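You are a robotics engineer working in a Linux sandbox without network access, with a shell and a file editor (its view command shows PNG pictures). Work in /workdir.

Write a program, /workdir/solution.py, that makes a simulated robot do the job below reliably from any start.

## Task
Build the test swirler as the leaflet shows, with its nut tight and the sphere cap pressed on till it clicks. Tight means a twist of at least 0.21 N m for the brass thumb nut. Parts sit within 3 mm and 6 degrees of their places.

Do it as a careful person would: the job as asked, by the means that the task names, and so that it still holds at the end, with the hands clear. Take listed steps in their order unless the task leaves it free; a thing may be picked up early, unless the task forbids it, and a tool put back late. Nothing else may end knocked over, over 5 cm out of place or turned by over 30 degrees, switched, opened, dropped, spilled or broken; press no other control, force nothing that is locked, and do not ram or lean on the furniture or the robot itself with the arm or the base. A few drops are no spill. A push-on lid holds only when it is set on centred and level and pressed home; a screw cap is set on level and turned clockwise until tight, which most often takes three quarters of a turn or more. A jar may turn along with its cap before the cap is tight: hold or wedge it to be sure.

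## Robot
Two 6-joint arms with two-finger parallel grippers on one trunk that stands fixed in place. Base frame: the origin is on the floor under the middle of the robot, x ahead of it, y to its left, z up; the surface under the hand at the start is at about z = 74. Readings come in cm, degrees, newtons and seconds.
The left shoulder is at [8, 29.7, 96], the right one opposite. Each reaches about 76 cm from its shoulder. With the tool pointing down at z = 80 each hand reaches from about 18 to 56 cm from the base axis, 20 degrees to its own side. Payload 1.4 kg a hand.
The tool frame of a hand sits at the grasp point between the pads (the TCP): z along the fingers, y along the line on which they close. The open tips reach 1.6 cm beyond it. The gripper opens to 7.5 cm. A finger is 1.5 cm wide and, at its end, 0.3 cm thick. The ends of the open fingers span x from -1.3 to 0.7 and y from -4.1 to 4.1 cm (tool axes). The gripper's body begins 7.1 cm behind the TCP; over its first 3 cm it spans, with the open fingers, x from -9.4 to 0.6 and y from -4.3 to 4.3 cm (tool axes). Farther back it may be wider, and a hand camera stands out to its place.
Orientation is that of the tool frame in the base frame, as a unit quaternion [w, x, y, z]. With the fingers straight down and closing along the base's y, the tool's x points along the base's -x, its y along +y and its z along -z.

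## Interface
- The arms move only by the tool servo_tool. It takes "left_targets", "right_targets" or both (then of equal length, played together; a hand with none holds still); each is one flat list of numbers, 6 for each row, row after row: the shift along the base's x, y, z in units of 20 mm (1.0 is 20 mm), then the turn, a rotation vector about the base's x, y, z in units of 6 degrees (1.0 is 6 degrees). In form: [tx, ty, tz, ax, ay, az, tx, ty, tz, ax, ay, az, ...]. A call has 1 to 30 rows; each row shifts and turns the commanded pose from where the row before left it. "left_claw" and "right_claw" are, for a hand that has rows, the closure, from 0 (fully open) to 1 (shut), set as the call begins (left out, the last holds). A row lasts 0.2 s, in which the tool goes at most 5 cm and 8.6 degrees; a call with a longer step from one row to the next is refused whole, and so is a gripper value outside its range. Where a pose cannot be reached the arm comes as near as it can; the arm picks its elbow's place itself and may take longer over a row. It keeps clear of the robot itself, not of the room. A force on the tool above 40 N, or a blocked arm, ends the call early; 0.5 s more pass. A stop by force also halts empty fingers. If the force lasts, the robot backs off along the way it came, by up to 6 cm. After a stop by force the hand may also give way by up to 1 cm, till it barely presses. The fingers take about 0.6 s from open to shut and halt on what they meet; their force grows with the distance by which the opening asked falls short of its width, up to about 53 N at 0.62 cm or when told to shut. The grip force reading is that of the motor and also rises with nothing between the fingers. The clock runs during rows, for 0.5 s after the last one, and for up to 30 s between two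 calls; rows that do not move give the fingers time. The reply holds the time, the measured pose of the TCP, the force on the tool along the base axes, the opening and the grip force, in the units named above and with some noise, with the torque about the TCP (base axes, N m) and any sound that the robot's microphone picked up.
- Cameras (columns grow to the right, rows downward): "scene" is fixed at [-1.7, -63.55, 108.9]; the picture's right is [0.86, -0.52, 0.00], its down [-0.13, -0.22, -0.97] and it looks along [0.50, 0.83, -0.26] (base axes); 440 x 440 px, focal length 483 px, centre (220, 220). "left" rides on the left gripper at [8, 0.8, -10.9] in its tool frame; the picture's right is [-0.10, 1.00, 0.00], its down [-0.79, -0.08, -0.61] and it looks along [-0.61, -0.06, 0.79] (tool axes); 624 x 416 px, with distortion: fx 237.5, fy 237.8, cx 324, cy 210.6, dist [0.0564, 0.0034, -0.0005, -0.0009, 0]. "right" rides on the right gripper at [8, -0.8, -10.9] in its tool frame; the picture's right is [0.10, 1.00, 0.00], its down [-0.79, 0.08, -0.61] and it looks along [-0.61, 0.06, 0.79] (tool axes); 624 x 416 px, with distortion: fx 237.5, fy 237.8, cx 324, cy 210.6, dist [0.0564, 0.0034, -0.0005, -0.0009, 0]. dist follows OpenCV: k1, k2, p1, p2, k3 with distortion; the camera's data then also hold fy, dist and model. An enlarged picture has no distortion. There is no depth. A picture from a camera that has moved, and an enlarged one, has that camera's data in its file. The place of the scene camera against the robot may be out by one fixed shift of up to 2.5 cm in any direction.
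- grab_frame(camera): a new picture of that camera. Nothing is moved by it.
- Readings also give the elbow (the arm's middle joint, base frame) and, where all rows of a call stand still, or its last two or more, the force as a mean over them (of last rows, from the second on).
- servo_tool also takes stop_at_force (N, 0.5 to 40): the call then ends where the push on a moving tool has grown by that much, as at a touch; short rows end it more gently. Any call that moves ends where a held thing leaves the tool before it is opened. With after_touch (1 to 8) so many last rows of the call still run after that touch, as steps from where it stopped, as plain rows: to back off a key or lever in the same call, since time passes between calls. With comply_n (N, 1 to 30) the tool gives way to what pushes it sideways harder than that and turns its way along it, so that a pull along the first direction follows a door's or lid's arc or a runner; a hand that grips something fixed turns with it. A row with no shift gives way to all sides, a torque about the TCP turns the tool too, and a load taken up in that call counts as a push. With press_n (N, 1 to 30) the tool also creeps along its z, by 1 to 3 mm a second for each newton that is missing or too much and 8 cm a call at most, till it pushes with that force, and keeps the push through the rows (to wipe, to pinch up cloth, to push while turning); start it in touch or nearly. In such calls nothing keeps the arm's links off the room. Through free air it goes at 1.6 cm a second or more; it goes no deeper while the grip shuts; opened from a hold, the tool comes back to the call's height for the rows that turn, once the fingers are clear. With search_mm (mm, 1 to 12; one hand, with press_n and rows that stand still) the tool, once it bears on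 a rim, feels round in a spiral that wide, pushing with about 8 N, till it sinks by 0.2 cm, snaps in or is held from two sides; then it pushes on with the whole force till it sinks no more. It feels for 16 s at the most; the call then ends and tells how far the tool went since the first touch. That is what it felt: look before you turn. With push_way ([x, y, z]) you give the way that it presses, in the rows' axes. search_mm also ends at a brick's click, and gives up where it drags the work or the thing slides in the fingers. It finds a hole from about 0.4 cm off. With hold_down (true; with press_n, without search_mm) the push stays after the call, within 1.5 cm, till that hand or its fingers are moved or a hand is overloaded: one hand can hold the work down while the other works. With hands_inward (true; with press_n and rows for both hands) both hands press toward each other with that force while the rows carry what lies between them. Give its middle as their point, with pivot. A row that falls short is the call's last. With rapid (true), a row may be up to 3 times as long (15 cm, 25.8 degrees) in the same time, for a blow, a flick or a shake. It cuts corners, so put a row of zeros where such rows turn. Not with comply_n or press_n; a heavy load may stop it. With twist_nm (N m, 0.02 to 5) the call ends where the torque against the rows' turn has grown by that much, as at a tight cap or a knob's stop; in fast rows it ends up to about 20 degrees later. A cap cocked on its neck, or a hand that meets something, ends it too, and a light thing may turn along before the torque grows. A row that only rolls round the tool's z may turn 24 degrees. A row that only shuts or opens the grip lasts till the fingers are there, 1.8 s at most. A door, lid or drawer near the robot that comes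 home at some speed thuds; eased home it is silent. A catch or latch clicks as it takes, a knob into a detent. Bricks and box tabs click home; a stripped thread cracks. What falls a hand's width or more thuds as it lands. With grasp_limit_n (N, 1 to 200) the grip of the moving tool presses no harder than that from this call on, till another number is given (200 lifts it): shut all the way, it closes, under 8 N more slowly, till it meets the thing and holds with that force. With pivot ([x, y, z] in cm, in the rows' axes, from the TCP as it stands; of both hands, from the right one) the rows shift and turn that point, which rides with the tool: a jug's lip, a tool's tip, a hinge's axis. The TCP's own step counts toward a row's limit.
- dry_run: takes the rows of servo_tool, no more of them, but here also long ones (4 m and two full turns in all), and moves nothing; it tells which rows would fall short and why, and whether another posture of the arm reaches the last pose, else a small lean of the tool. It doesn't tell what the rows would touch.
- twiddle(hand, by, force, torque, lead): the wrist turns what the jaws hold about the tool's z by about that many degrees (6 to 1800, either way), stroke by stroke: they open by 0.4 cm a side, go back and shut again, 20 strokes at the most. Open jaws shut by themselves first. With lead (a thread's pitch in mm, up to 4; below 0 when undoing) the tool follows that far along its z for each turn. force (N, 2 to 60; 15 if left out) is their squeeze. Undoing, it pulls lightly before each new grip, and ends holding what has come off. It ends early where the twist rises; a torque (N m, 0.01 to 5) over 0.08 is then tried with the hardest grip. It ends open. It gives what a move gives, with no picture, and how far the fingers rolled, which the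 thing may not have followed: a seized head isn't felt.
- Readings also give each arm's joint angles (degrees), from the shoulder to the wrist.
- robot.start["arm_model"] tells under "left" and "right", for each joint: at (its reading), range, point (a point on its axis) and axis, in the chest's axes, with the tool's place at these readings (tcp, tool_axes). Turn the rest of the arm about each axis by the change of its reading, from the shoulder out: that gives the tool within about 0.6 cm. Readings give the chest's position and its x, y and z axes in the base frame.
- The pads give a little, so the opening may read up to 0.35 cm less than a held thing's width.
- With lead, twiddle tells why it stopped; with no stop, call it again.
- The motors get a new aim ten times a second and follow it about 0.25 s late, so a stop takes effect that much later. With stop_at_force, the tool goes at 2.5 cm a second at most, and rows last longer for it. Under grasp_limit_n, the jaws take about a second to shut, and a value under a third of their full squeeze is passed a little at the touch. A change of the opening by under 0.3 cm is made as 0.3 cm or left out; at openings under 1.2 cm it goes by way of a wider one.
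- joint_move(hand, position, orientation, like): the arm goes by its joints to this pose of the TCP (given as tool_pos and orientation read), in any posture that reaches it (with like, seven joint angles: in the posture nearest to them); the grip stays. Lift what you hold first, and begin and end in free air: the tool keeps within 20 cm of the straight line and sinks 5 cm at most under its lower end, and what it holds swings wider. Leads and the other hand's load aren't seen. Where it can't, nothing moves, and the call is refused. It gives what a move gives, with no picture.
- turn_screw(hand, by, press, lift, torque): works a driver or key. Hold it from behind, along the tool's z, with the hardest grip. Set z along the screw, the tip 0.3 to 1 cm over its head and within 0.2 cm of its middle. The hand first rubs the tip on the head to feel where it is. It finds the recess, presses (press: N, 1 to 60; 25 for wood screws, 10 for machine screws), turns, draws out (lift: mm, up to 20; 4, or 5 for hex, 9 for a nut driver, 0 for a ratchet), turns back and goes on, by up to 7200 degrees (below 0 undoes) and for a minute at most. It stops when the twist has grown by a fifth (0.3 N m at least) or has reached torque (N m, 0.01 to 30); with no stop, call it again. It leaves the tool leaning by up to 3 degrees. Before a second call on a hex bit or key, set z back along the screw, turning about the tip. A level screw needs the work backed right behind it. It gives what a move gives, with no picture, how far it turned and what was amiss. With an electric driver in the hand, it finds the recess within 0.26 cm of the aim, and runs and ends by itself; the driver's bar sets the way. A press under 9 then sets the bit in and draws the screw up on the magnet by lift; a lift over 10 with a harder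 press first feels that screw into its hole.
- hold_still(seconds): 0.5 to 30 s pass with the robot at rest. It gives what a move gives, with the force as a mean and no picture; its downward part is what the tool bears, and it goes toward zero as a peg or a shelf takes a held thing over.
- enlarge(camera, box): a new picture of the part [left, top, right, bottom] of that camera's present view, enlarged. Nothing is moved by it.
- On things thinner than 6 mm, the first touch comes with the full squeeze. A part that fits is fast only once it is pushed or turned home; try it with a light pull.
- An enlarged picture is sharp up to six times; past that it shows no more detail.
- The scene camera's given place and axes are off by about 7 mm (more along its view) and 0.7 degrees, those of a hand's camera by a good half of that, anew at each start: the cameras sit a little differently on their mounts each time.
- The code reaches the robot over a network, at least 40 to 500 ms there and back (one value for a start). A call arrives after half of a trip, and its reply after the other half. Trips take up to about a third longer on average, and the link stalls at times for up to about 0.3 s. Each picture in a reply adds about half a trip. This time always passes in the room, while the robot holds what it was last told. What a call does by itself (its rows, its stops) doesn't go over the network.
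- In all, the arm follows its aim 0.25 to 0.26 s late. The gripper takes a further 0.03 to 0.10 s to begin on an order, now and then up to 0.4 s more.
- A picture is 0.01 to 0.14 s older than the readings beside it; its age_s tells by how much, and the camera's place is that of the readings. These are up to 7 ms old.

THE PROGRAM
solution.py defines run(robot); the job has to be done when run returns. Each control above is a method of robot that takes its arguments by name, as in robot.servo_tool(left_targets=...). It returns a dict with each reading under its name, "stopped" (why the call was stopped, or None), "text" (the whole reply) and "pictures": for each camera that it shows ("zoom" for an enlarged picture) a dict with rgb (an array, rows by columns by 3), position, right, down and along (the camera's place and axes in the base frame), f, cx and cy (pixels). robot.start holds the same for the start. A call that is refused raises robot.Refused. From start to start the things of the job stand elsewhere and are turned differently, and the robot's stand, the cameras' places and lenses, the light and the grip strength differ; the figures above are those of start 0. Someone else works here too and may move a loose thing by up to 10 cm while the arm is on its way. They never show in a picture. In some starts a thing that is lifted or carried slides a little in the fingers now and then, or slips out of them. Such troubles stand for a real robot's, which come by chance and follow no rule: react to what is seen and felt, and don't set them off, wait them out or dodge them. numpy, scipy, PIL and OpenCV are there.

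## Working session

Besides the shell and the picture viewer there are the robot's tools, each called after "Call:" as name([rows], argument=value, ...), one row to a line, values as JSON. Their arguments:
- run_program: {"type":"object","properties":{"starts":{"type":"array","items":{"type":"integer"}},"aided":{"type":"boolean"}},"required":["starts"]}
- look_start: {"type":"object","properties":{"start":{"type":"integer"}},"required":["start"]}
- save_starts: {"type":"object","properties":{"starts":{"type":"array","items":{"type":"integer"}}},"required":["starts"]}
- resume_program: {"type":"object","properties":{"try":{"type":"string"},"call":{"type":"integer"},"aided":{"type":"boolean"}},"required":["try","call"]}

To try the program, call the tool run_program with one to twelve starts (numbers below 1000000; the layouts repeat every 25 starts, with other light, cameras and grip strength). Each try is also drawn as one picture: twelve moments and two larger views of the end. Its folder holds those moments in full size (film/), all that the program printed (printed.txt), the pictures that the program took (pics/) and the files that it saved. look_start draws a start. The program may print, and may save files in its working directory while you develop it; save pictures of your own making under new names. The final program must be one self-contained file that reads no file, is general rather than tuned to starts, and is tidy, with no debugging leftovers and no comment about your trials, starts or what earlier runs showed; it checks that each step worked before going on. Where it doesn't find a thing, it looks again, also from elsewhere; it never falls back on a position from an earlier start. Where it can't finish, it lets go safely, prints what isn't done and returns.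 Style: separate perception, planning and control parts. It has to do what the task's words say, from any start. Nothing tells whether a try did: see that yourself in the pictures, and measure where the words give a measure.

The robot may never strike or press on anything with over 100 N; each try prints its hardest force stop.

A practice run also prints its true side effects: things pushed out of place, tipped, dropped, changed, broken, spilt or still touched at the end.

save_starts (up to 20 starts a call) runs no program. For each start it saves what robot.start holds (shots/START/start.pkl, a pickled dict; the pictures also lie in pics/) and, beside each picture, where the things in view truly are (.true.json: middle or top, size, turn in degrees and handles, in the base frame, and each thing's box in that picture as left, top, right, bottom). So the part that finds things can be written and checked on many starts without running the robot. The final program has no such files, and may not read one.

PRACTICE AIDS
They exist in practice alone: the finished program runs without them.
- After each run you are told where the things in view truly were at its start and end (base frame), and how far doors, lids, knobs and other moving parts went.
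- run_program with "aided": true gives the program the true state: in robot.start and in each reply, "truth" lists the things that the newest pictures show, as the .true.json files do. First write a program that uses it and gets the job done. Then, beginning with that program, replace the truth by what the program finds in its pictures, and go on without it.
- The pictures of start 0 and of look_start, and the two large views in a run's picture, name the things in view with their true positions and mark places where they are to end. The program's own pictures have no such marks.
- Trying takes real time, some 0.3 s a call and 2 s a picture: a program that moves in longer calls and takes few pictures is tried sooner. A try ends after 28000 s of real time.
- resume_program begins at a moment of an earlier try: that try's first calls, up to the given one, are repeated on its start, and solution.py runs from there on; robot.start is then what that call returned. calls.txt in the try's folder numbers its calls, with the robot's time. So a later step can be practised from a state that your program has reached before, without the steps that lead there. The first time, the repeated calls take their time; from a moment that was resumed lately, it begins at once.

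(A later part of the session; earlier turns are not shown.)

```bash
cd /workdir; cat src/a_geom.py src/b_kin.py src/c_shapes.py src/d_hand.py src/e_kit.py
```

```text
"""Builds the test swirler with two arms and their hand cameras.

Lengths are in cm and angles in degrees. A pose is a 4 x 4 matrix; a step is a
6-vector, a shift followed by a rotation vector.

Parts of this file: geometry, the robot's build, the kit's shapes, perception,
planning, control, and the job itself.
"""
import itertools
from collections import Counter, namedtuple
from contextlib import contextmanager, suppress
from functools import cached_property, partial

import cv2
import numpy as np
from scipy.ndimage import (binary_opening, distance_transform_edt, gaussian_filter1d, label,
                           minimum_filter1d)
from scipy.spatial import ConvexHull, cKDTree
from scipy.spatial.transform import Rotation

# =============================================================================
# Geometry
# =============================================================================

inv = np.linalg.inv
norm = np.linalg.norm
UP = np.array([0.0, 0.0, 1.0])


def pose(rotation=None, place=(0, 0, 0)):
    T = np.eye(4)
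    T[:3, 3] = place
    if rotation is not None:
        T[:3, :3] = rotation
    return T


def shift(x=0.0, y=0.0, z=0.0):
    return pose(None, (x, y, z))


def turn(x=0.0, y=0.0, z=0.0):
    return pose(cv2.Rodrigues(np.radians([x, y, z], dtype=float))[0])


def from_step(step):
    return shift(*step[:3]) @ turn(*step[3:6])


def to_step(T):
    return np.r_[T[:3, 3], Rotation.from_matrix(T[:3, :3]).as_rotvec(degrees=True)]


def apply(T, points):
    return np.asarray(points, float) @ T[:3, :3].T + T[:3, 3]


def unit(v):
    return v / (norm(v, axis=-1, keepdims=True) + 1e-12)


def wrap(angle, period=360.0):
    return (angle + period / 2) % period - period / 2


def heading(v):
    return np.degrees(np.arctan2(v[1], v[0]))


def lean(T):
    """Angle between a pose's z axis and the vertical."""
    return np.degrees(np.arccos(np.clip(T[2, 2], -1, 1)))


def difference(A, B):
    """Shift and turn, in the base axes, that take pose A to pose B."""
    return np.r_[B[:3, 3] - A[:3, 3], to_step(B @ inv(A))[3:]]


def moved(T, step):
    """Pose T shifted and turned about its own origin, in the base axes."""
    return pose(turn(*step[3:6])[:3, :3] @ T[:3, :3], T[:3, 3] + step[:3])


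def between(A, B, share):
    return moved(A, difference(A, B) * share)


def raised(T, height):
    return shift(z=height) @ T


# =============================================================================
# The robot's build
# =============================================================================

HANDS = ('left', 'right')
POINTING_DOWN = pose(np.diag([-1.0, 1.0, -1.0]))


def other_hand(hand):
    return HANDS[1 - HANDS.index(hand)]


class Chain:
    """Forward and inverse kinematics of one arm, from the model that the robot gives."""

    WEIGHTS = (0, 14, 10, 4.5, 4, 7)  # N, of each link
    STIFFNESS = np.array([82, 82, 82, 40, 12, 12])  # N m per radian, of each joint

    def __init__(self, model, chest):
        real = [i for i, axis in enumerate(model['axis']) if norm(axis) > 0.5]
        self.at = np.array(model['at'])[real]
        self.limits = np.array(model['range'])[real]
        self.points = np.array(model['point'])[real] + chest
        self.axes = unit(np.array(model['axis'])[real])
        u, _, v = np.linalg.svd(np.array(model['tool_axes']).T)
        self.tool = pose(u @ v, np.array(model['tcp']) + chest)
        base, shoulder, elbow, bend, side, roll = self.points
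        wrist = roll + self.axes[5] * np.dot(side - roll, self.axes[5])
        self.base = base[:2]
        self.wrist = apply(inv(self.tool), wrist)
        self.shoulder = np.array([norm((shoulder - base)[:2]), shoulder[2]])
        self.links = norm(elbow - shoulder), norm(bend - elbow), norm(wrist - bend)
        across = np.cross(UP, unit((wrist - base) * [1, 1, 0]))
        natural = [UP, across, across, across,
                   np.cross(unit(wrist - bend), across), self.tool[:3, 2]]
        self.signs = np.sign([np.dot(a, b) for a, b in zip(self.axes, natural)])
        self.zero = self.at - self.signs * self._angles(self.tool[None])[0]

    def _angles(self, tools):
        """Joint angles in a plain geometric convention; NaN beyond reach."""
        x, z = tools[:, :3, 0], tools[:, :3, 2]
        wrist = tools[:, :3, :3] @ self.wrist + tools[:, :3, 3]
        flat = wrist[:, :2] - self.base
        swing = np.arctan2(flat[:, 1], flat[:, 0])
        out = np.stack([np.cos(swing), np.sin(swing), 0 * swing], 1)
        across = np.cross(UP, out)
        sideways = np.arcsin(np.clip((z * across).sum(1), -1, 1))
        pitch = np.arctan2((z * out).sum(1), z[:, 2]) % (2 * np.pi)
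        upper, fore, last = self.links
        r = norm(flat, axis=1) - self.shoulder[0] - last * np.sin(pitch)
        h = wrist[:, 2] - self.shoulder[1] - last * np.cos(pitch)
        cosine = (r * r + h * h - upper ** 2 - fore ** 2) / (2 * upper * fore)
        elbow = np.arccos(np.where(abs(cosine) <= 1, cosine, np.nan))
        shoulder = np.arctan2(r, h) - np.arctan2(fore * np.sin(elbow), upper + fore * np.cos(elbow))
        rest = out * np.cos(pitch)[:, None] - UP * np.sin(pitch)[:, None]
        roll = np.arctan2((np.cross(rest, x) * z).sum(1), (rest * x).sum(1))
        return np.degrees(np.stack(
            [swing, shoulder, elbow, pitch - shoulder - elbow, sideways, roll], 1))

    def joints(self, tools):
        """Joint readings for one tool pose or a stack of them."""
        tools = np.asarray(tools)
        q = self.zero + self.signs * self._angles(tools.reshape(-1, 4, 4))
        return q.reshape(tools.shape[:-2] + (6,))

    def margin(self, q):
        """Degrees left to the nearest joint stop or to a stretched elbow."""
        room = np.minimum(q - self.limits[:, 0], self.limits[:, 1] - q).min(-1)
        bent = (q[..., 2] - self.zero[2]) * self.signs[2] - 20
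        return np.nan_to_num(np.minimum(room, bent), nan=-90.0)

    def frames(self, q):
        """How each link has moved from the model's posture."""
        T, frames = np.eye(4), []
        for point, axis, angle in zip(self.points, self.axes, q - self.at):
            R = turn(*(axis * angle))[:3, :3]
            T = T @ pose(R, point - R @ point)
            frames.append(T)
        return frames

    def forward(self, q):
        return self.frames(q)[-1] @ self.tool

    def straining(self, tool, force):
        """The pose to command so that the soft arm stays at the given one and exerts a force."""
        if not np.any(force):
            return tool
        q = self.joints(tool)
        torques = [np.cross(tool[:3, 3] - apply(T, point), force) @ T[:3, :3] @ axis / 100
                   for T, point, axis in zip(self.frames(q), self.points, self.axes)]
        return self.forward(q + np.degrees(torques / self.STIFFNESS))

    def loads(self, q):
        """The arm's own weight as a torque (N m) about each joint."""
        frames = self.frames(q)
        points = [apply(T, p) for T, p in zip(frames, self.points)] + [apply(frames[5], self.tool[:3, 3])]
        moment, weight, torques = np.zeros(3), 0.0, np.zeros(6)
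        for i in range(5, 0, -1):
            weight += self.WEIGHTS[i]
            moment += self.WEIGHTS[i] * (points[i] + points[i + 1]) / 2
            axis = frames[i][:3, :3] @ self.axes[i]
            torques[i] = np.cross(moment - weight * points[i], -UP) @ axis / 100
        return torques


# =============================================================================
# Shapes: each tells its visible edges, what it hides, and how far points are from it
# =============================================================================

def segment(a, b, spacing):
    """Sample points along a straight edge, each with its direction."""
    a, b = np.asarray(a, float), np.asarray(b, float)
    count = max(1, int(norm(b - a) / spacing))
    share = (np.arange(count)[:, None] + 0.5) / count
    return np.hstack([a + share * (b - a), np.tile(unit(b - a), (count, 1))])


def ring(radius, height, spacing):
    a = np.linspace(0, 2 * np.pi, max(12, int(2 * np.pi * radius / spacing)), endpoint=False)
    c, s = np.cos(a), np.sin(a)
    return np.stack([radius * c, radius * s, height + 0 * a, -s, c, 0 * a], 1)


def placed(T, samples):
    return np.hstack([apply(T, samples[:, :3]), samples[:, 3:] @ T[:3, :3].T])


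class Turned:
    """A solid of revolution about z; its outline (radius, height) runs anticlockwise."""

    CELL, BORDER = 0.02, 3.0

    def __init__(self, outline, unmarked=()):
        self.outline = np.array(outline, float)
        self.rims = [p for i, p in enumerate(self.outline) if p[0] > 0 and i not in unmarked]
        self.radius, self.height = self.outline.max(0)
        self.reach = np.hypot(self.radius, self.height / 2)
        self.along_ray = np.r_[np.geomspace(0.06, 1, 10), np.arange(1.25, 2 * self.reach, 0.25)]
        size = np.array([self.radius + self.BORDER, self.height + 2 * self.BORDER]) / self.CELL
        solid = np.zeros(size[::-1].astype(int), np.uint8)
        corners = (self.outline + [0, self.BORDER]) / self.CELL
        cv2.fillPoly(solid, [np.round(corners).astype(np.int32)], 1)
        self.field = self.CELL * (cv2.distanceTransform(1 - solid, cv2.DIST_L2, 5)
                                  - cv2.distanceTransform(solid, cv2.DIST_L2, 5))

    def distance(self, points):
        rows, columns = self.field.shape
        r = np.hypot(points[..., 0], points[..., 1]) / self.CELL
        z = (points[..., 2] + self.BORDER) / self.CELL
        return self.field[np.clip(z + 0.5, 0, rows - 1).astype(int),
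                          np.clip(r + 0.5, 0, columns - 1).astype(int)]

    def hides(self, eye, points):
        sights = unit(eye - points)
        entry = np.maximum(((UP * self.height / 2 - points) * sights).sum(1, keepdims=True) - self.reach, 0)
        along = np.minimum(entry + self.along_ray, norm(eye - points, axis=1, keepdims=True))
        rays = points[:, None] + along[..., None] * sights[:, None]
        return (self.distance(rays) < -1.5 * self.CELL).any(1)

    def edges(self, eye, spacing):
        found = [ring(r, z, spacing) for r, z in self.rims]
        away, towards = np.hypot(eye[0], eye[1]), np.arctan2(eye[1], eye[0])
        for (r0, z0), (r1, z1) in zip(self.outline, self.outline[1:]):
            if z1 - z0 < 0.25:
                continue
            cosine = (r0 + (r1 - r0) * (eye[2] - z0) / (z1 - z0)) / max(away, 1e-6)
            if abs(cosine) < 1:
                for a in towards + np.arccos(cosine) * np.array([-1, 1]):
                    c, s = np.cos(a), np.sin(a)
                    found.append(segment([r0 * c, r0 * s, z0], [r1 * c, r1 * s, z1], spacing))
        found = np.vstack(found)
        return found[~self.hides(eye, found[:, :3])]

    def surface(self, spacing=1.0):
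        """Points spread over the surface, for clearance checks."""
        return np.vstack([ring(r, z, spacing)[:, :3]
                          for a, b in zip(self.outline, self.outline[1:])
                          for r, z in np.linspace(a, b, 1 + int(norm(b - a) / spacing), False)])


class Ball:
    def __init__(self, radius):
        self.radius = radius

    def distance(self, points):
        return norm(points, axis=-1) - self.radius

    def hides(self, eye, points):
        rays = unit(eye - points)
        nearest = np.maximum(-(points * rays).sum(1), 0)[:, None] * rays + points
        return self.distance(nearest) < -0.02

    def edges(self, eye, spacing):
        sine = self.radius / norm(eye)
        facing = turn(z=heading(eye)) @ turn(y=np.degrees(np.arccos(unit(eye)[2])))
        return placed(facing, ring(self.radius * np.sqrt(1 - sine ** 2), self.radius * sine, spacing))

    def surface(self, spacing=1.0):
        return np.vstack([ring(self.radius * np.cos(a), self.radius * np.sin(a), spacing)[:, :3]
                          for a in np.radians(np.arange(-90, 91, 30))])


class Hull:
    """The convex hull of some corners."""

    def __init__(self, corners):
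        self.corners = np.array(corners, float)
        hull = ConvexHull(self.corners)
        self.planes, self.triangles = hull.equations, hull.simplices
        self.creases = [(sorted(set(hull.simplices[i]) & set(hull.simplices[j])), [i, j])
                        for i, others in enumerate(hull.neighbors) for j in others
                        if i < j and self.planes[i, :3] @ self.planes[j, :3] < 0.99]
        self.faces = np.unique(self.planes.round(5), axis=0)

    def distance(self, points):
        return (points @ self.faces[:, :3].T + self.faces[:, 3]).max(-1)

    def hides(self, eye, points):
        start = points @ self.faces[:, :3].T + self.faces[:, 3] + 0.02
        rate = (eye - points) @ self.faces[:, :3].T + 1e-9
        enter = np.where(rate < 0, -start / rate, 0).max(1)
        leave = np.where(rate > 0, -start / rate, 1).min(1)
        return np.maximum(enter, 0) < np.minimum(leave, 1)

    def edges(self, eye, spacing):
        facing = self.planes[:, :3] @ eye + self.planes[:, 3] > 0
        return np.vstack([segment(*self.corners[ends], spacing) for ends, faces in self.creases
                          if facing[faces].any() and norm(np.subtract(*self.corners[ends])) > 0.15])

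    def surface(self, spacing=1.0):
        points = []
        for a, b, c in self.corners[self.triangles]:
            n = int(np.ceil(max(norm(b - a), norm(c - a), norm(c - b)) / spacing))
            points += [a + (i * (b - a) + j * (c - a)) / n
                       for i in range(n + 1) for j in range(n + 1 - i)]
        points = np.vstack([self.corners, points])
        return points[np.unique(np.round(points / spacing), axis=0, return_index=True)[1]]


def box(xs, ys, zs):
    return Hull(list(itertools.product(xs, ys, zs)))


def blade(length, width, height, corner, bevel):
    """An upright slab with its four corners cut off and a bevel round its top and its foot."""
    plan = [(length / 2, width / 2 - corner), (length / 2 - corner, width / 2)]
    inset = [(x - bevel * a, y - bevel * b) for (x, y), (a, b) in zip(plan, ((1, 0.414), (0.414, 1)))]
    return Hull([(x * i, y * j, z) for i, j in itertools.product((-1, 1), repeat=2)
                 for z, outline in ((0, inset), (bevel, plan), (height - bevel, plan), (height, inset))
                 for x, y in outline])


class Group:
    """Several shapes that keep their places against each other."""

    def __init__(self, members):
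        self.members = [(shape, T, inv(T)) for shape, T in members]

    def distance(self, points):
        return np.min([s.distance(apply(back, points)) for s, _, back in self.members], 0)

    def hides(self, eye, points):
        hidden = np.zeros(len(points), bool)
        for shape, _, back in self.members:
            hidden |= shape.hides(apply(back, eye), apply(back, points))
        return hidden

    def edges(self, eye, spacing):
        found = np.vstack([placed(T, s.edges(apply(back, eye), spacing))
                           for s, T, back in self.members])
        return found[~self.hides(eye, found[:, :3])]

    def surface(self, spacing=1.0):
        return np.vstack([apply(T, s.surface(spacing)) for s, T, _ in self.members])


class Slots:
    """The mouths of chamfered slots, given by their poses in the face that holds them."""

    def __init__(self, poses, length, width, bevel):
        self.poses, self.half, self.bevel = poses, np.array([length, width]) / 2, bevel

    def edges(self, eye, spacing):
        found = []
        for T in self.poses:
            seen_from = apply(inv(T), eye)
            for axis, sign in itertools.product((0, 1), (-1, 1)):
                out, along = np.eye(3)[axis] * sign, np.eye(3)[1 - axis] * self.half[1 - axis]
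                lips = [out * (self.half[axis] + self.bevel)]
                if self.bevel and (seen_from - lips[0]) @ (UP - out) > 0:
                    lips.append(out * self.half[axis] - UP * self.bevel)
                found += [placed(T, segment(p - along, p + along, spacing)) for p in lips]
        return np.vstack(found)


class Drilled(Group):
    """A body with slots; the edges down in the slots lie inside the plain body."""

    def __init__(self, body, slots):
        super().__init__([(body, np.eye(4))])
        self.body, self.slots = body, slots

    def hides(self, eye, points):
        return self.body.hides(eye, points + unit(eye - points) * 0.3)

    def edges(self, eye, spacing):
        mouths = self.slots.edges(eye, spacing)
        return np.vstack([self.body.edges(eye, spacing), mouths[~self.hides(eye, mouths[:, :3])]])


class Lines:
    """Straight edges, given as pairs of ends, that are always in view."""

    def __init__(self, lines):
        self.lines = lines

    def edges(self, eye, spacing):
        return np.vstack([segment(a, b, spacing) for a, b in self.lines])


# =============================================================================
# The hand's shape, in the tool frame
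# =============================================================================

FULL_GAP = 7.5
FINGER_SECTIONS = (  # height z, back edge x, thickness at the front and at the back
    (1.62, -0.56, 0.25, 0.25), (-1.1, -2.8, 0.73, 0.5), (-2.8, -4.75, 1.40, 0.9),
    (-4.25, -6.6, 2.00, 1.6), (-5.05, -9.5, 2.40, 2.4), (-6.5, -9.5, 2.40, 2.4))
FINGER_FRONT = 0.7
FINGER = [Hull([corner for z, back, front_thickness, back_thickness in pair
                for corner in ((FINGER_FRONT, 0, z), (FINGER_FRONT, front_thickness, z),
                               (back, 0, z), (back, back_thickness, z))])
          for pair in zip(FINGER_SECTIONS, FINGER_SECTIONS[1:])]
PALM = box((-9.4, 0.6), (-4.4, 4.4), (-10.1, -6.4))
WRIST_AND_CAMERA = (box((-8.0, -0.8), (-3.6, 3.6), (-20.0, -10.1)),
                    box((-1.0, 7.6), (-1.5, 1.5), (-13.6, -11.8)),
                    box((7.6, 10.6), (-2.4, 2.4), (-13.6, -10.5)))
FINGER_POINTS = np.vstack([FINGER[0].surface(0.5)] + [part.surface() for part in FINGER[1:]])
PALM_POINTS = np.vstack([part.surface(1.3) for part in (PALM, *WRIST_AND_CAMERA)])
HAND_MARGINS = np.r_[np.tile(np.interp(FINGER_POINTS[:, 2], (-4, 0), (0.4, 0)), 2),
                     np.full(len(PALM_POINTS), 0.7)]
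FINGERTIP_POINTS = FINGER[0].surface(0.2)
MIRROR = np.diag([1.0, -1.0, 1.0, 1.0])


def hand_shape(gap):
    """The parts of the hand that stand in its own camera's view."""
    fingers = [(part, side @ shift(y=gap / 2)) for part in FINGER for side in (np.eye(4), MIRROR)]
    return Group(fingers + [(PALM, np.eye(4))])


def hand_points(gap):
    finger = FINGER_POINTS + [0, gap / 2, 0]
    return np.vstack([finger, apply(MIRROR, finger), PALM_POINTS])


def hull_of(points):
    return points[ConvexHull(points).vertices]


def lowest_point(tools, points):
    """For each tool pose, the height of the lowest of some points that go with it."""
    return (tools[..., 2, :3] @ points.T).min(-1) + tools[..., 2, 3]


def finger_edges(gap):
    """The edges of the fingers that stand out in their own hand's camera."""
    lines = np.array([[(0.714, 0.26, 1.44), (0.70, 0.727, -1.16)],
                      [(0.70, 0.727, -1.16), (0.68, 2.32, -4.96)],
                      [(0.615, 0.10, 1.64), (0.615, 0.24, 1.64)],
                      [(-2.673, 0.07, -0.944), (-4.70, 0.264, -2.73)]]) + [0, gap / 2, 0]
    return Lines(np.vstack([lines, apply(MIRROR, lines)]))


# =============================================================================
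# The kit: each part's shape, how it can be held, and where it belongs on the plate
# =============================================================================

TABLE = 74.0
AIRSPACE = (63, 39, 88)  # short of this x and y and above this z, the arms move freely
PAD = 1.0  # a part is held this far beyond the TCP, near the fingertips
TILTS = (0, 15, -15, 25, -25, 35, -35, 42, 48, 55)
SPINS = [turn(z=a) for a in range(0, 360, 15)]

Hold = namedtuple('Hold', 'width height cost across', defaults=[0, (0, 1, 0)])  # a place for the pads
Grip = namedtuple('Grip', 'pose width cost')  # pose: the tool's, in the part's frame


class Kind:
    """What all parts of one sort share. A part's frame lies in the middle of its foot."""

    TINTS = {'dark': ['grey'], 'black': ['grey'], 'light': ['grey'], 'shiny': ['grey', 'table', 'other']}

    def __init__(self, name, colour, shape, holds=(), seats=(), travel=0.0, spins=SPINS,
                 reversible=False, weight=0.3, lies=(0,), steady=1):
        """travel: the guided way into the seat.

        lies: the turns, about y or about x and y, with which it can lie on a level top;
        the first few of them are steady enough to be set down in.
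        """
        self.name, self.colour, self.tints = name, colour, self.TINTS.get(colour, [colour])
        self.shape, self.points, self.weight = shape, shape.surface(), weight
        self.seats, self.travel, self.turned = seats, travel, spins is SPINS
        self.height = self.points[:, 2].max()
        self.radius = norm(self.points[:, :2], axis=1).max()
        self.middle = UP * self.height / 2
        self.reach = norm(self.points - self.middle, axis=1).max()
        flip = shift(z=self.height) @ turn(y=180)
        self.symmetries = np.array(spins + [S @ flip for S in spins if reversible])
        self.lies = [self.laid(turn(*np.r_[0, angles][-2:])) for angles in lies]
        self.rests = self.lies[:steady]
        self.guises = [(i, S @ turn(z=a)) for i, lie in enumerate(self.lies) for S in self.symmetries
                       for a in (range(0, 15, 3) if self.turned and not self.round(lie) else [0])]
        self.ups = np.array([(self.lies[i] @ S)[2, :3] for i, S in self.guises])
        self.grips = [list(self._grips(lie, holds)) for lie in self.lies]

    def _grips(self, lie, holds):
        """The grips from above on a part that lies so, with the hand just clear of the table."""
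        for hold, side, tilt in itertools.product(holds, (0, 180)[:1 + (lean(lie) % 180 > 1)], TILTS):
            across = lie[:3, :3] @ hold.across
            tool = (shift(*apply(lie, UP * hold.height)) @ turn(z=heading(across) - 90 + side)
                    @ turn(y=-tilt) @ POINTING_DOWN @ shift(z=-PAD))
            hand = hand_points(hold.width + 0.4)
            lift = max(0.12 - (apply(tool, hand)[:, 2] - HAND_MARGINS).min(), 0)
            held = inv(lie) @ raised(tool, lift)
            clear = self.shape.distance(apply(held, hand)) - HAND_MARGINS
            pads = self.shape.distance(apply(held @ shift(y=hold.width / 2), FINGERTIP_POINTS))
            if abs(across[2]) < 0.1 and clear.min() > 0.08 and -0.05 < pads.min() < 0.1:
                yield Grip(held, hold.width, hold.cost + lift)

    def round(self, lie):
        """Whether it looks the same from all sides as it lies so."""
        return self.turned and abs(lie[2, 2]) > 0.999

    def laid(self, T):
        """The pose turned like T with the part's middle over the origin and its lowest point at that height."""
        return shift(*-apply(T, self.middle)[:2], -lowest_point(T, self.shape.surface(0.3))) @ T

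    def off_balance(self, poses):
        """Degrees from each pose to the nearest one in which the part can lie."""
        return np.degrees(np.arccos((poses[..., 2, :3] @ self.ups.T).max(-1).clip(-1, 1)))

    def nearest_lie(self, T):
        """The number of the lie that a pose is nearest to, and the like pose that is turned as that lie is."""
        i, S = self.guises[np.argmax(self.ups @ T[2, :3])]
        return i, T @ inv(S)

    def grips_at(self, T):
        return self.grips[self.nearest_lie(T)[0]] if self.off_balance(T) < 12 else sum(self.grips, [])

    def settled(self, T):
        """A measured pose, made exact if the part lies on the table or on the plate or the rack."""
        i, T = self.nearest_lie(T)
        if self.off_balance(T) > 5:
            return T
        x, y, z = apply(T, self.middle) - apply(self.lies[i], self.middle)
        z = min((TABLE, TABLE + PLATE_TOP, z), key=lambda level: 0.6 if level == z else abs(level - z))
        return shift(x, y, z) @ turn(z=heading((T @ inv(self.lies[i]))[:3, 0])) @ self.lies[i]

    def apart(self, A, B):
        """How far the part's surface in one pose is at the most from that in another."""
        return abs(self.shape.distance(apply(inv(A) @ B, self.points))).max()


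def bored(outside, bore, recess=(), bevel=0.085):
    """A turned part with a chamfered hole right through it, and maybe a recess underneath."""
    foot, top = (recess[-1][1] if recess else 0), outside[-1][1]
    return Turned([*outside, (bore + bevel, top), (bore, top - bevel),
                   (bore, foot + bevel), (bore + bevel, foot), *recess[::-1], outside[0]])


def shoulder(radius, height, bevel=0.06):
    return (radius, height - bevel), (radius - bevel, height)


PLATE_TOP, ROD_TOP, SLOT_DEPTH, SKIRT = 1.4, 13.56, 1.0, 0.6
THREAD_TOP, NUT_HOME, PITCH = 11.25, 10.45, 0.125  # the nut slides down to THREAD_TOP
SLOTS = [turn(z=40 * k) @ shift(4.705, 0, PLATE_TOP) @ turn(z=30) for k in range(9)]
RACK_SLOTS = [shift(x, 3.8 * k, PLATE_TOP) for x in (-3.4, 3.4) for k in range(-2, 3)][:9]
SUNK = shift(z=-SLOT_DEPTH)

PLATE = Kind(
    'back plate', 'dark',
    Drilled(Turned([(0, 0), (7, 0), *shoulder(7, PLATE_TOP, 0.05), (0.4, PLATE_TOP),
                    *shoulder(0.4, ROD_TOP, 0.1), (0, ROD_TOP)], unmarked=(4,)),
            Slots(SLOTS, 3.655, 0.55, 0.1)),
    holds=[Hold(0.8, 8.8), Hold(0.8, 10.5, 0.3), Hold(0.8, 11.6, 0.6), Hold(0.8, 12.9, 0.9)], weight=13.3)
RACK = Kind(
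    'rack', 'blue',
    Drilled(box((-6.73, 6.73), (-9.43, 9.43), (0, PLATE_TOP)), Slots(RACK_SLOTS, 3.72, 0.6, 0.1)),
    spins=[turn()])
HUB = Kind(
    'hub', 'red',
    bored([(2.2, 0), *shoulder(2.2, 0.4), (1.5, 0.4), *shoulder(1.5, 1), (1, 1), *shoulder(1, 5.4)], 0.435),
    holds=[Hold(2.0, 4.7), Hold(2.0, 5.2, 0.5), Hold(2.0, 4.0), Hold(4.4, 0.2, 2)],
    seats=[shift(z=PLATE_TOP)], travel=ROD_TOP - PLATE_TOP, lies=(0, 103.6, 180))
VANE = Kind(
    'vane', 'shiny', blade(3.58, 0.5, 4.17, 0.135, 0.09),
    holds=[Hold(0.5, 2.8), Hold(0.5, 3.5, 0.4), Hold(3.6, 2.8, 0, (1, 0, 0)), Hold(3.6, 3.5, 0.4, (1, 0, 0)),
           Hold(4.2, 2.1, 0.3, (0, 0, 1))],
    seats=[slot @ SUNK for slot in SLOTS], travel=SLOT_DEPTH,
    spins=[turn(), turn(z=180)], reversible=True, lies=((90, 0), 0, 90))
SHROUD = Kind(
    'shroud', 'light',
    bored([(6.85, 0), (6.85, 0.64), *shoulder(6.85, 0.98), (2.6, 0.98), *shoulder(2.6, 4)], 2.085,
          recess=[(6.5, 0), (6.5, SKIRT)]),
    holds=[Hold(5.2, 2.4), Hold(5.2, 3.2, 0.3)],
    seats=[shift(z=4.0)], travel=ROD_TOP - 4.0, weight=2.4, lies=(0, 180))
PLUG = Kind(
    'neck plug', 'blue',
    bored([(2, 0), (2, 0.65), (2.6, 0.65), *shoulder(2.6, 1.09), (1.1, 1.09), *shoulder(1.1, 2.3)], 0.45),
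    holds=[Hold(2.2, 1.9), Hold(2.2, 2.15, 0.3), Hold(5.2, 0.87, 1.5)],
    seats=[shift(z=7.35)], travel=ROD_TOP - 7.35, lies=(0, 141, 180))
COLLAR = Kind(
    'collar', 'black', bored([(1.04, 0), (1.1, 0.06), *shoulder(1.1, 0.8)], 0.435),
    holds=[Hold(2.2, 0.77), Hold(2.2, 1.0, 0.3)],
    seats=[shift(z=9.65)], travel=ROD_TOP - 9.65, reversible=True, lies=(0, 90))
NUT = Kind(
    'nut', 'brass', bored([(0.8, 0), (0.8, 0.39), (1.43, 0.39), (1.43, 1.5)], 0.425),
    holds=[Hold(2.95, 0.95), Hold(2.95, 1.2, 0.3)],
    seats=[shift(z=THREAD_TOP)], travel=ROD_TOP - THREAD_TOP, lies=(0, 90, 180))
CAP = Kind(
    'sphere cap', 'light',
    Group([(Turned([(0.505, 0), (0.84, 0), (0.9, 0.06), (0.9, 0.9), *shoulder(0.9, 1.18), (0, 1.18),
                    (0, 0.9), (0.42, 0.9), (0.42, 0.085)]), np.eye(4)), (Ball(1.0), shift(z=2.2))]),
    holds=[Hold(1.8, 0.65), Hold(2.0, 2.2, 0.4)],
    seats=[shift(z=ROD_TOP - 0.9)], travel=0.9, lies=(87.4, 0), steady=2)

ORDER = (HUB, VANE, SHROUD, PLUG, COLLAR, NUT, CAP)  # as on the leaflet


class Thing:
    """One part, and where it is believed to be: lying loose, or in a host that carries it."""

    NOWHERE = shift(x=-1e3)

    def __init__(self, kind):
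        self.kind, self.host, self.local = kind, None, self.NOWHERE
        self.last_host = self.last_pose = None
        self.aim_off = np.zeros(3)  # makes up for where it has missed its seat

    def lose(self):
        """Takes it out of the world, and remembers where it was last."""
        if not self.missing:
            self.last_host, self.last_pose = self.host, self.pose
        self.put(self.NOWHERE)

    def unseat(self, place, seat):
        """Lets it count as loose at a place beside the middle of its seat, and has it aimed better next time."""
        self.put(place)
        self.aim_off = 0.6 * (self.aim_off + (seat - self.middle) * [1, 1, 0])

    @property
    def missing(self):
        return self.local is self.NOWHERE

    def put(self, place, host=None):
        self.host, self.local = host, place if host is None else inv(host.pose) @ place

    @property
    def pose(self):
        return self.local if self.host is None else self.host.pose @ self.local

    @property
    def middle(self):
        return apply(self.pose, self.kind.middle)
```

```bash
cd /workdir; cat src/f_fit.py src/g_calib.py src/h_survey.py
```

```text
# =============================================================================
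# Perception: pictures, and fitting a known shape to their edges
# =============================================================================

class Picture:
    """One picture with its lens and the pose that its camera is believed to have."""

    def __init__(self, data, camera):
        self.rgb, self.camera = data['rgb'], camera
        self.size = np.array(self.rgb.shape[1::-1])
        self.focal = np.array([data['f'], data.get('fy', data['f'])])
        self.centre = np.array([data['cx'], data['cy']]) - 0.5
        self.dist = np.array(data.get('dist', np.zeros(5)), float)

    @cached_property
    def slopes(self):
        tone = cv2.GaussianBlur(np.log(self.rgb.astype(np.float32) + 20), (0, 0), 0.7)
        return [cv2.Sobel(tone, cv2.CV_32F, *d, scale=1 / 8) for d in ((1, 0), (0, 1))]

    @cached_property
    def noise(self):
        return max(float(np.median(np.sqrt((self.slopes[0] ** 2).mean(2)))), 1e-3)

    def pixels(self, points):
        """Where points of the base frame show."""
        p = apply(inv(self.camera), points)
        depth = np.maximum(p[..., 2], 0.1)
        x, y = p[..., 0] / depth, p[..., 1] / depth
        k1, k2, p1, p2, k3 = self.dist
        r2 = x * x + y * y
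        grow = 1 + r2 * (k1 + r2 * (k2 + r2 * k3))
        return self.centre + self.focal * np.stack(
            [x * grow + 2 * p1 * x * y + p2 * (r2 + 2 * x * x),
             y * grow + p1 * (r2 + 2 * y * y) + 2 * p2 * x * y], -1)

    def shows(self, pixels, border=4):
        return ((pixels > border) & (pixels < self.size - 1 - border)).all(-1)

    def frame_round(self, points):
        """A box of the picture's proportions that holds the points."""
        pixels = np.clip(self.pixels(points), 0, self.size)
        low, high = pixels.min(0), pixels.max(0)
        size = self.size * np.clip(((high - low) / self.size).max(), 1 / 5, 0.7)
        corner = np.clip((low + high - size) / 2, 0, self.size - size)
        return [int(v) for v in (*corner, *(corner + size))]

    def scale(self, point):
        """Pixels per cm at a point."""
        return self.focal[0] / max(apply(inv(self.camera), point)[2], 3.0)

    def edges_across(self, pixels, normals, offsets):
        """Strength (0 to 1) and exact offset of the edges met along each normal."""
        along = normals[:, ::-1] * [1, -1]
        slope = 0
        for side in (-3, -1.5, 0, 1.5, 3):
            spots = pixels[:, None] + side * along[:, None] + offsets[:, None] * normals[:, None]
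            for k in (0, 1):
                taken = cv2.remap(self.slopes[k], spots.astype(np.float32), None, cv2.INTER_CUBIC)
                slope = slope + taken * normals[:, k, None, None] / 5
        slope = np.sqrt((slope ** 2).mean(2))
        before, after = np.roll(slope, 1, 1), np.roll(slope, -1, 1)
        peak = (slope > before) & (slope >= after) & (slope > 1.5 * self.noise)
        peak[:, [0, -1]] = False
        bend = np.where(peak, before - 2 * slope + after, -1)
        exact = offsets + (offsets[1] - offsets[0]) * (before - after) / (2 * bend)
        return peak * slope ** 2 / (slope ** 2 + (3.5 * self.noise) ** 2), exact

    @cached_property
    def grain(self):
        """At each pixel, how clearly an edge runs there and which way, as a vector of twice its angle."""
        gx, gy = self.slopes
        xx, xy, yy = (gx * gx).mean(2), (gx * gy).mean(2), (gy * gy).mean(2)
        return cv2.GaussianBlur(np.dstack([xx - yy, 2 * xy]) / (xx + yy + (5 * self.noise) ** 2)[..., None],
                                (0, 0), 2.0)

    def agreement(self, pixels, normals):
        """For each set of edge samples: how well they lie on like-running edges."""
        nx, ny = normals.T
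        pixels = np.array_split(pixels.astype(np.float32), 1 + len(pixels) // 30000)
        found = np.vstack([cv2.remap(self.grain, some, None, cv2.INTER_NEAREST) for some in pixels])
        return found.reshape(len(found), -1) @ np.stack([nx * nx - ny * ny, 2 * nx * ny], 1).ravel() / len(nx)

    def best_shift(self, pixels, normals, reach):
        """The shift in the picture, up to reach, that lays most samples on like-running edges."""
        few = slice(None, None, 1 + len(pixels) // 400)
        steps = np.arange(-reach, reach + 1, 2.0 + reach // 60)
        shifts = np.array(list(itertools.product(steps, steps)))
        score = self.agreement(shifts[:, None] + pixels[few], normals[few])
        return shifts[np.argmax(score * (1 - 0.15 * (shifts ** 2).sum(1) / reach ** 2))]


class Fit:
    """A shape's pose as fitted to pictures, and the share of its edges that were found."""

    GRID = 0.25
    STAGES = ((4, 1), (2.5, 12), (1.3, 40), (0.8, 60), (0.7, 1))  # width in pixels, tries
    SHARPNESS = 1  # a higher one gives faint edges less weight

    def __init__(self, picture, shape, guess, doubt, covers=None):
        """doubt: how far off the guess may be along and about its own axes (one sigma)."""
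        self.picture, self.shape, self.guess, self.covers = picture, shape, guess, covers
        self.doubt = np.maximum(np.array(doubt, float), 1e-3)
        self.step, self.support, self.count = np.zeros(6), 0.0, 0
        self.information = np.zeros((6, 6))
        self.random = np.random.default_rng(0)
        loose = picture.scale(guess[:3, 3]) * self.doubt[:3].max()
        if loose > 3 and self.STAGES is Fit.STAGES:
            self._jump(min(2.5 * loose, 90))
        for width, tries in self.STAGES:
            if width <= max(2.5, loose):
                self._settle(width, tries)

    @property
    def pose(self):
        return self.guess @ from_step(self.step)

    def _samples(self):
        """Visible edge samples: their points, pixels, normals, and pixel motion per unit of step."""
        picture, T = self.picture, self.pose
        eye = picture.camera[:3, 3]
        local = self.shape.edges(apply(inv(T), eye), 5 / picture.scale(T[:3, 3]))
        samples = placed(T, local)
        pixels = picture.pixels(samples[:, :3])
        keep = picture.shows(pixels)
        if self.covers is not None and keep.any():
            keep[keep] = ~self.covers.hides(eye, samples[keep, :3])
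        local, samples, pixels = local[keep], samples[keep], pixels[keep]
        along = unit(picture.pixels(samples[:, :3] + 0.01 * samples[:, 3:]) - pixels)
        motion = [picture.pixels(apply(self.guess @ from_step(self.step + d), local[:, :3])) - pixels
                  for d in 1e-3 * np.eye(6)]
        return local[:, :3], pixels, along[:, ::-1] * [1, -1], np.stack(motion, -1) / 1e-3

    def _jump(self, reach):
        _, pixels, normals, motion = self._samples()
        if len(pixels) >= 10:
            wanted = np.tile(self.picture.best_shift(pixels, normals, reach), len(pixels))
            J = motion.reshape(-1, 6)
            noise = len(pixels) * 1.0
            self.step += np.linalg.solve(J.T @ J / noise + np.diag(self.doubt ** -2),
                                         J.T @ wanted / noise)

    def _survey(self, width, reach):
        """Along each sample's normal: how much edge lies within about width pixels, and where."""
        _, pixels, normals, motion = self._samples()
        if len(pixels) < 8:
            return None
        offsets = np.arange(-reach, reach + 0.01, self.GRID)
        strength, exact = self.picture.edges_across(pixels, normals, offsets)
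        strength, sigma = strength ** self.SHARPNESS, width / self.GRID
        near, pull = (gaussian_filter1d(a, sigma, axis=1, mode='constant') * sigma * 2.507
                      for a in (strength, strength * exact))
        J = np.einsum('nk,nkj->nj', normals, motion)

        def lookup(table, steps):
            columns = np.clip(np.round((steps @ J.T + reach) / self.GRID), 0, len(offsets) - 1)
            return table[np.arange(len(J)), columns.astype(int)]

        return J, partial(lookup, near), partial(lookup, pull / (near + 1e-9))

    def _settle(self, width, tries):
        """Pulls the samples to the edges within about width pixels, from several beginnings."""
        survey = self._survey(width, np.ceil(3 * width + (6 if tries > 1 else 1)))
        if survey is None:
            self.support, self.count = 0.0, 0
            return
        J, near, pull = survey
        variance, prior = 6 * width ** 2, np.diag(self.doubt ** -2)
        scatter = np.linalg.cholesky(inv(6 * J.T @ J / len(J) / 2.5 ** 2 + prior))
        steps = self.random.normal(size=(tries, 6)) @ scatter.T
        steps[0] = 0
        for _ in range(10):
            weight = (1 - 0.25 / (near(steps) + 0.25)) / variance
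            stiffness = (weight[:, None] * J.T) @ J
            push = (weight * pull(steps)) @ J - prior @ self.step
            steps = np.linalg.solve(stiffness + prior, push[..., None])[..., 0]
        hits = np.minimum(near(steps), 1)
        best = np.argmax(hits.sum(1) - 3 * (((self.step + steps) / self.doubt) ** 2).sum(1))
        self.step = self.step + steps[best]
        self.information, self.support, self.count = stiffness[best], hits[best].mean(), len(J)


def fused(fits, doubt, unmodelled):
    """The step that suits fits to several pictures, all from one guess; each picture may be off by unmodelled."""
    weights = [inv(inv(fit.information + 1e-4 * np.eye(6)) + np.diag(np.square(unmodelled))) for fit in fits]
    return np.linalg.solve(np.diag(np.power(doubt, -2.0)) + sum(weights),
                           sum(weight @ fit.step for weight, fit in zip(weights, fits)))


class GripFit(Fit):
    """A fit of a part between the pads; the frame's z runs along the line of sight, where little can be told."""

    STAGES = ((2.5, 1), (1.3, 20), (0.8, 20), (0.7, 1))
    DOUBT, GOOD = (0.12, 0.04, 0.02, 0.4, 1.5, 0.4), 0.42
    SLIDES, TIPS = np.arange(0.2, 2.2, 0.04), range(-12, 13, 2)

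    def __init__(self, picture, shape, guess, covers):
        super().__init__(picture, shape, guess, self.DOUBT, covers)

    def slid_guesses(self, down, count=3):
        """The poses, well apart, to which the part has most likely slid; down is in the frame's axes."""
        points, _, normals, _ = self._samples()
        if len(points) < 8:
            return []
        few = slice(None, None, 1 + len(points) // 120)
        shifts = np.array([slide * down + [aside, 0, 0] for slide in self.SLIDES for aside in (-0.05, 0, 0.05)])
        steps = np.array([(*shift, 0, tip, 0) for tip in self.TIPS for shift in shifts])
        pixels = np.vstack([self.picture.pixels(apply(self.guess, apply(turn(y=tip), points[few]) + shifts[:, None]))
                            for tip in self.TIPS])
        score, guesses = self.picture.agreement(pixels, normals[few]) * np.exp(-(steps[:, 4] / 25) ** 2), []
        for _ in range(count):
            best = np.argmax(score)
            guesses.append(self.guess @ from_step(steps[best]))
            score[abs(pixels[:, ::4] - pixels[best, ::4]).max((1, 2)) < 7] = -1
        return guesses


class EdgeOnFit(GripFit):
    """For a flat part seen edge on, only its few short cross edges tell how it has slid."""

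    DOUBT, GOOD = (0.08, 0, 0.02, 0, 1.0, 0), 0.35
    SHARPNESS = 3

    def _samples(self):
        points, pixels, normals, motion = super()._samples()
        across = abs((normals * unit(motion[..., 0])).sum(1)) > 0.3
        return points[across], pixels[across], normals[across], motion[across]


# =============================================================================
# Perception: where the hands and their cameras truly are
# =============================================================================

def carried_over(T):
    """Turns a small step in the frame of pose T into the same step in T's parent frame."""
    R = T[:3, :3]
    lever = np.cross(np.eye(3), T[:3, 3]) * np.pi / 180
    return np.block([[R, lever @ R], [np.zeros((3, 3)), R]])


class Calibration:
    """A Kalman filter for the arms' joint offsets and sag and the cameras' mounts.

    It learns from pictures of the fingers and of the back plate, whose place it also tracks.
    """

    ARM_DOUBT = [2.0] * 6 + [0, 0.05, 0.1, 0.15, 0.25, 0] + [0.5] * 3 + [0.7] * 3
    PLATE = slice(36, 39)
    UNMODELLED = np.diag(np.repeat([0.06, 0.12], 3) ** 2)

    def __init__(self, chains, mounts):
        self.chains, self.mounts = chains, mounts
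        self.state = np.zeros(39)
        self.spread = np.diag(np.square(self.ARM_DOUBT * 2 + [0] * 3))

    def _terms(self, hand, state):
        state = self.state if state is None else state
        return state[:36].reshape(2, 3, 6)[HANDS.index(hand)]

    def mount(self, hand, state=None):
        return self.mounts[hand] @ from_step(self._terms(hand, state)[2])

    def tool(self, hand, read, state=None):
        """The true pose of a tool that is read at the given pose."""
        chain, (offsets, sag, _) = self.chains[hand], self._terms(hand, state)
        q = chain.joints(read)
        return chain.forward(q + offsets + sag * chain.loads(q))

    def reading(self, hand, tool):
        """The pose that is read when the tool truly has the given one."""
        chain, (offsets, sag, _) = self.chains[hand], self._terms(hand, None)
        q = chain.joints(tool) - offsets
        return chain.forward(q - sag * chain.loads(q))

    def joints(self, hand, tools):
        """The joint readings, sag aside, for a stack of true poses."""
        return self.chains[hand].joints(tools) - self._terms(hand, None)[0]

    def camera(self, hand, read, state=None):
        return self.tool(hand, read, state) @ self.mount(hand, state)

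    def plate(self, state=None):
        x, y, yaw = (self.state if state is None else state)[self.PLATE]
        return shift(x, y, TABLE) @ turn(z=yaw)

    def put_plate(self, T):
        """Forgets where the plate was; it is now near the given pose."""
        self.state[self.PLATE] = T[0, 3], T[1, 3], heading(T[:3, 0])
        self.spread[self.PLATE, :] = self.spread[:, self.PLATE] = 0
        self.spread[self.PLATE, self.PLATE] = np.diag(np.square([5.0, 5.0, 20.0]))

    def learn_fingers(self, hand, seen, information):
        """seen: the tool's pose in the camera's frame."""
        return self._update(lambda state: inv(self.mount(hand, state)), seen, information)

    def learn_plate(self, hand, read, seen, information):
        """seen: the plate's pose in the camera's frame, with any of its slots as the first."""
        off = heading((inv(self.plate()) @ self.camera(hand, read) @ seen)[:3, 0])
        spin = turn(z=wrap(off, 40) - off)
        seen, information = seen @ spin, carried_over(spin).T @ information @ carried_over(spin)
        return self._update(lambda state: inv(self.camera(hand, read, state)) @ self.plate(state),
                            seen, information)

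    def _update(self, expected, seen, information):
        """Takes the sighting in, unless it is too far from what was expected."""
        from_camera = carried_over(inv(seen))
        noise = inv(information + 1e-4 * np.eye(6)) + from_camera @ self.UNMODELLED @ from_camera.T
        state = self.state
        for _ in range(2):
            miss = [to_step(inv(expected(state + d)) @ seen)
                    for d in np.vstack([np.zeros(39), 1e-3 * np.eye(39)])]
            H = (miss[0] - np.array(miss[1:])).T / 1e-3
            innovation = miss[0] + H @ (state - self.state)
            weight = inv(H @ self.spread @ H.T + noise)
            gain = self.spread @ H.T @ weight
            state = self.state + gain @ innovation
        note('  surprise', innovation @ weight @ innovation)
        if innovation @ weight @ innovation > 50:
            return False
        self.state, self.spread = state, self.spread - gain @ H @ self.spread
        return True


# =============================================================================
# Perception: the table top as a whole
# =============================================================================

class Grid:
    """Square cells over the table; rows run along the base's x, columns along its y."""

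    LOW, HIGH = np.array([10.0, -62.0]), np.array([90.0, 66.0])

    def __init__(self, cell):
        self.cell = cell
        self.shape = tuple(((self.HIGH - self.LOW) / cell).astype(int))
        self.spots = self.LOW + cell * np.dstack(np.indices(self.shape))

    def index(self, spots):
        cells = np.round((spots[..., :2] - self.LOW) / self.cell).astype(int)
        return tuple(np.moveaxis(np.clip(cells, 0, np.subtract(self.shape, 1)), -1, 0))

    def cover(self, points):
        """The cells under the convex hull of some points."""
        corners = np.round((points[:, :2] - self.LOW) / self.cell).astype(np.int32)[:, ::-1]
        return cv2.fillConvexPoly(np.zeros(self.shape, np.uint8), cv2.convexHull(corners.copy()), 1) > 0

    def away(self, cells):
        """From each cell to the nearest of the given ones."""
        return distance_transform_edt(~cells) * self.cell


class View:
    """A whole picture with each pixel named by its colour, judged against the table's."""

    # Log ratios of red and of blue to green, less those of the table.
    TINTS = {'table': (0, 0), 'grey': (0.13, 0.10), 'red': (1.25, -0.07),
             'blue': (-0.33, 0.62), 'brass': (0.37, -0.87)}
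    NAMES = list(TINTS) + ['other', 'hidden']

    def __init__(self, picture, hand, read, hidden):
        """hidden: sets of points whose hulls block the view."""
        self.picture, self.hand, self.read = picture, hand, read
        blocked = np.zeros(picture.rgb.shape[:2], np.uint8)
        for points in hidden:
            cv2.fillConvexPoly(blocked, cv2.convexHull(picture.pixels(points).astype(np.int32)), 1)
        blocked = cv2.dilate(blocked, np.ones((15, 15), np.uint8)) > 0
        self.names = np.where(blocked, self.NAMES.index('hidden'), 0).astype(np.uint8)
        tones = np.log(cv2.GaussianBlur(picture.rgb.astype(np.float32), (0, 0), 1.0) + 8)
        tones = np.dstack([tones[..., 0] - tones[..., 1], tones[..., 2] - tones[..., 1], tones[..., 1]])
        tones -= self._table_tone(tones)
        misses = norm(tones[:, :, None, :2] - np.array(list(self.TINTS.values()), np.float32), axis=-1)
        table = ((misses[..., 0] < 0.08) & (tones[..., 2] > -0.9)).astype(np.uint8)
        table = cv2.morphologyEx(cv2.medianBlur(table, 3), cv2.MORPH_OPEN, np.ones((3, 3), np.uint8))
        misses[..., 0] = np.inf
        names = np.where(misses.min(2) < 0.45, misses.argmin(2), self.NAMES.index('other'))
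        self.names[~blocked] = np.where(table, 0, names)[~blocked]
        self.brightness = tones[..., 2]

    def _table_tone(self, tones):
        """The commonest of the greener tones in the middle of the table."""
        spots = np.array(list(itertools.product(range(30, 62), range(-25, 38), [TABLE])))
        seen, pixels = self.look(spots)
        found = tones[pixels][seen]
        found = found[found[:, :2].sum(1) < np.percentile(found[:, :2].sum(1), 70)]
        near = norm(found[:, None, :2] - found[::10, :2], axis=2) < 0.04
        return np.median(found[near[:, near.sum(0).argmax()]], 0)

    def look(self, points):
        """Which points are in view, and their pixels as array indices."""
        ahead = apply(inv(self.picture.camera), points)
        pixels = self.picture.pixels(points)
        seen = self.picture.shows(pixels) & (ahead[..., 2] > 0.4 * norm(ahead, axis=-1))
        columns, rows = np.moveaxis(np.where(seen[..., None], np.round(pixels), 0).astype(int), -1, 0)
        return seen & (self.names[rows, columns] != self.NAMES.index('hidden')), (rows, columns)


class Survey:
    """Some views laid over each other on the table's plane."""

    GRID = Grid(0.25)
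    BRIGHTNESS = {'black': (-9, -0.3), 'dark': (-0.8, 0.15), 'light': (-0.1, 9)}

    def __init__(self, views):
        self.views = views
        points = np.dstack([self.GRID.spots, np.full(self.GRID.shape, TABLE + 0.5)])
        self.counts = np.zeros((len(View.NAMES),) + self.GRID.shape, np.float32)
        self.brightness = np.zeros(self.GRID.shape, np.float32)
        for view in views:
            seen, pixels = view.look(points)
            weight = seen * (30 / norm(points - view.picture.camera[:3, 3], axis=2)) ** 4
            for index, counts in enumerate(self.counts):
                counts += weight * (view.names[pixels] == index)
            self.brightness += weight * view.brightness[pixels]
        self.total = self.counts.sum(0)

    def _mean(self, values, kernel):
        def blurred(image):
            return cv2.filter2D(image.astype(np.float32), -1, kernel / kernel.sum())
        return blurred(values / (self.total + 1e-6)) / np.maximum(blurred(self.total > 0), 0.8)

    def _kernels(self, points):
        """A footprint round its middle, and a band round that."""
        cell = self.GRID.cell
        half = int((norm(points, axis=1).max() + 2) / cell)
        inside = np.zeros((2 * half + 1,) * 2, np.uint8)
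        corners = cv2.convexHull(np.round(16 * (points[:, ::-1] / cell + half)).astype(np.int32))
        cv2.fillConvexPoly(inside, corners, 1, shift=4)
        away = distance_transform_edt(1 - inside) * cell
        return inside.astype(np.float32), ((away > 0.3) & (away < 1.4)).astype(np.float32)

    def candidates(self, kind, lies, least=0.2):
        """Scores and poses of the patches that have the colour and outline of a part that lies so, best first."""
        table = self.counts[0]
        counts = sum(self.counts[View.NAMES.index(name)] for name in kind.tints if name != 'table')
        low, high = self.BRIGHTNESS.get(kind.colour, (-9, 9))
        poses = [turn(z=angle) @ lie for lie in lies for angle in ([0] if kind.round(lie) else range(0, 180, 10))]
        best, chosen = np.zeros(self.GRID.shape), np.zeros(self.GRID.shape, int)
        for index, T in enumerate(poses):
            inside, band = self._kernels(apply(T, kind.points)[:, :2])
            brightness = self._mean(self.brightness, inside)
            outline = self._mean(self.total - table, inside) + self._mean(table, band) - 1
            score = (outline * np.minimum(self._mean(counts, inside) / 0.6, 1) ** 2
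                     * (brightness > low) * (brightness < high))
            chosen[score > best] = index
            best = np.maximum(best, score)
        found = []
        while best.max() > least and len(found) < 6:
            cell = np.unravel_index(best.argmax(), best.shape)
            spot = self.GRID.spots[cell]
            found.append((best[cell], shift(*spot, TABLE) @ poses[chosen[cell]]))
            best[norm(self.GRID.spots - spot, axis=2) < kind.radius + 1] = 0
        return found

    def surroundings(self, things):
        """All but the given things, as high as the lowest sight lines to the table that pass over it."""
        grid = Surroundings.GRID
        table = (self.counts[0] > 0.25 * self.total)[self.GRID.index(grid.spots)]
        for thing in things:
            table |= grid.away(grid.cover(apply(thing.pose, thing.kind.points))) < 1.2
        patches = label(table)[0]
        table = patches == np.bincount(patches[table]).argmax()
        table = ~binary_opening(~table, np.ones((2, 2)), border_value=1)
        heights = np.where(table, 0.0, Surroundings.TOP)
        for height in np.r_[1:12, 12:Surroundings.TOP:2]:
            undecided = heights > height
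            points = np.c_[grid.spots[undecided], np.full(undecided.sum(), TABLE + height)]
            passes = 0
            for view in self.views:
                seen, pixels = view.look(points)
                eye = view.picture.camera[:3, 3]
                lands = eye + (points - eye) * (eye[2] - TABLE) / max(eye[2] - TABLE - height, 0.1)
                passes = passes | (seen & (view.names[pixels] == 0) & table[grid.index(lands)])
            heights[undecided] = np.where(passes, height, Surroundings.TOP)
        heights = np.minimum(heights, Surroundings.UNSEEN)
        room = grid.cover(np.vstack([grid.spots[table], grid.LOW, (grid.LOW[0], AIRSPACE[1])]))
        heights[room & (grid.spots[..., 0] < 36) & (table.cumsum(0) == 0)] = 0
        return Surroundings(table, heights)


class Surroundings:
    """The walls and other people's things, as a height map."""

    GRID, TOP = Grid(0.5), 36.0
    UNSEEN = np.where((GRID.spots < AIRSPACE[:2]).all(-1), AIRSPACE[2] - TABLE, TOP)

    def __init__(self, table=np.zeros(GRID.shape, bool), heights=UNSEEN):
        self.table, self.heights = table, heights
        self.table_room = self.GRID.away(~table)
        solid = np.arange(0, self.TOP, self.GRID.cell) < heights[..., None]
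        cells = distance_transform_edt(~solid) - np.where(solid, distance_transform_edt(solid), 1)
        self.field = (self.GRID.cell * cells).astype(np.float32)

    def room_on_table(self, spots):
        return self.table_room[self.GRID.index(spots)]

    def may_hold(self, spots):
        """Whether a part of the kit can lie at each spot; anywhere, till the table is mapped."""
        return (self.room_on_table(spots) > 0) | (not self.table.any())

    def distance(self, points):
        level = np.clip((points[..., 2] - TABLE) / self.GRID.cell, 0, self.field.shape[2] - 1)
        return self.field[(*self.GRID.index(points), level.astype(int))]
```

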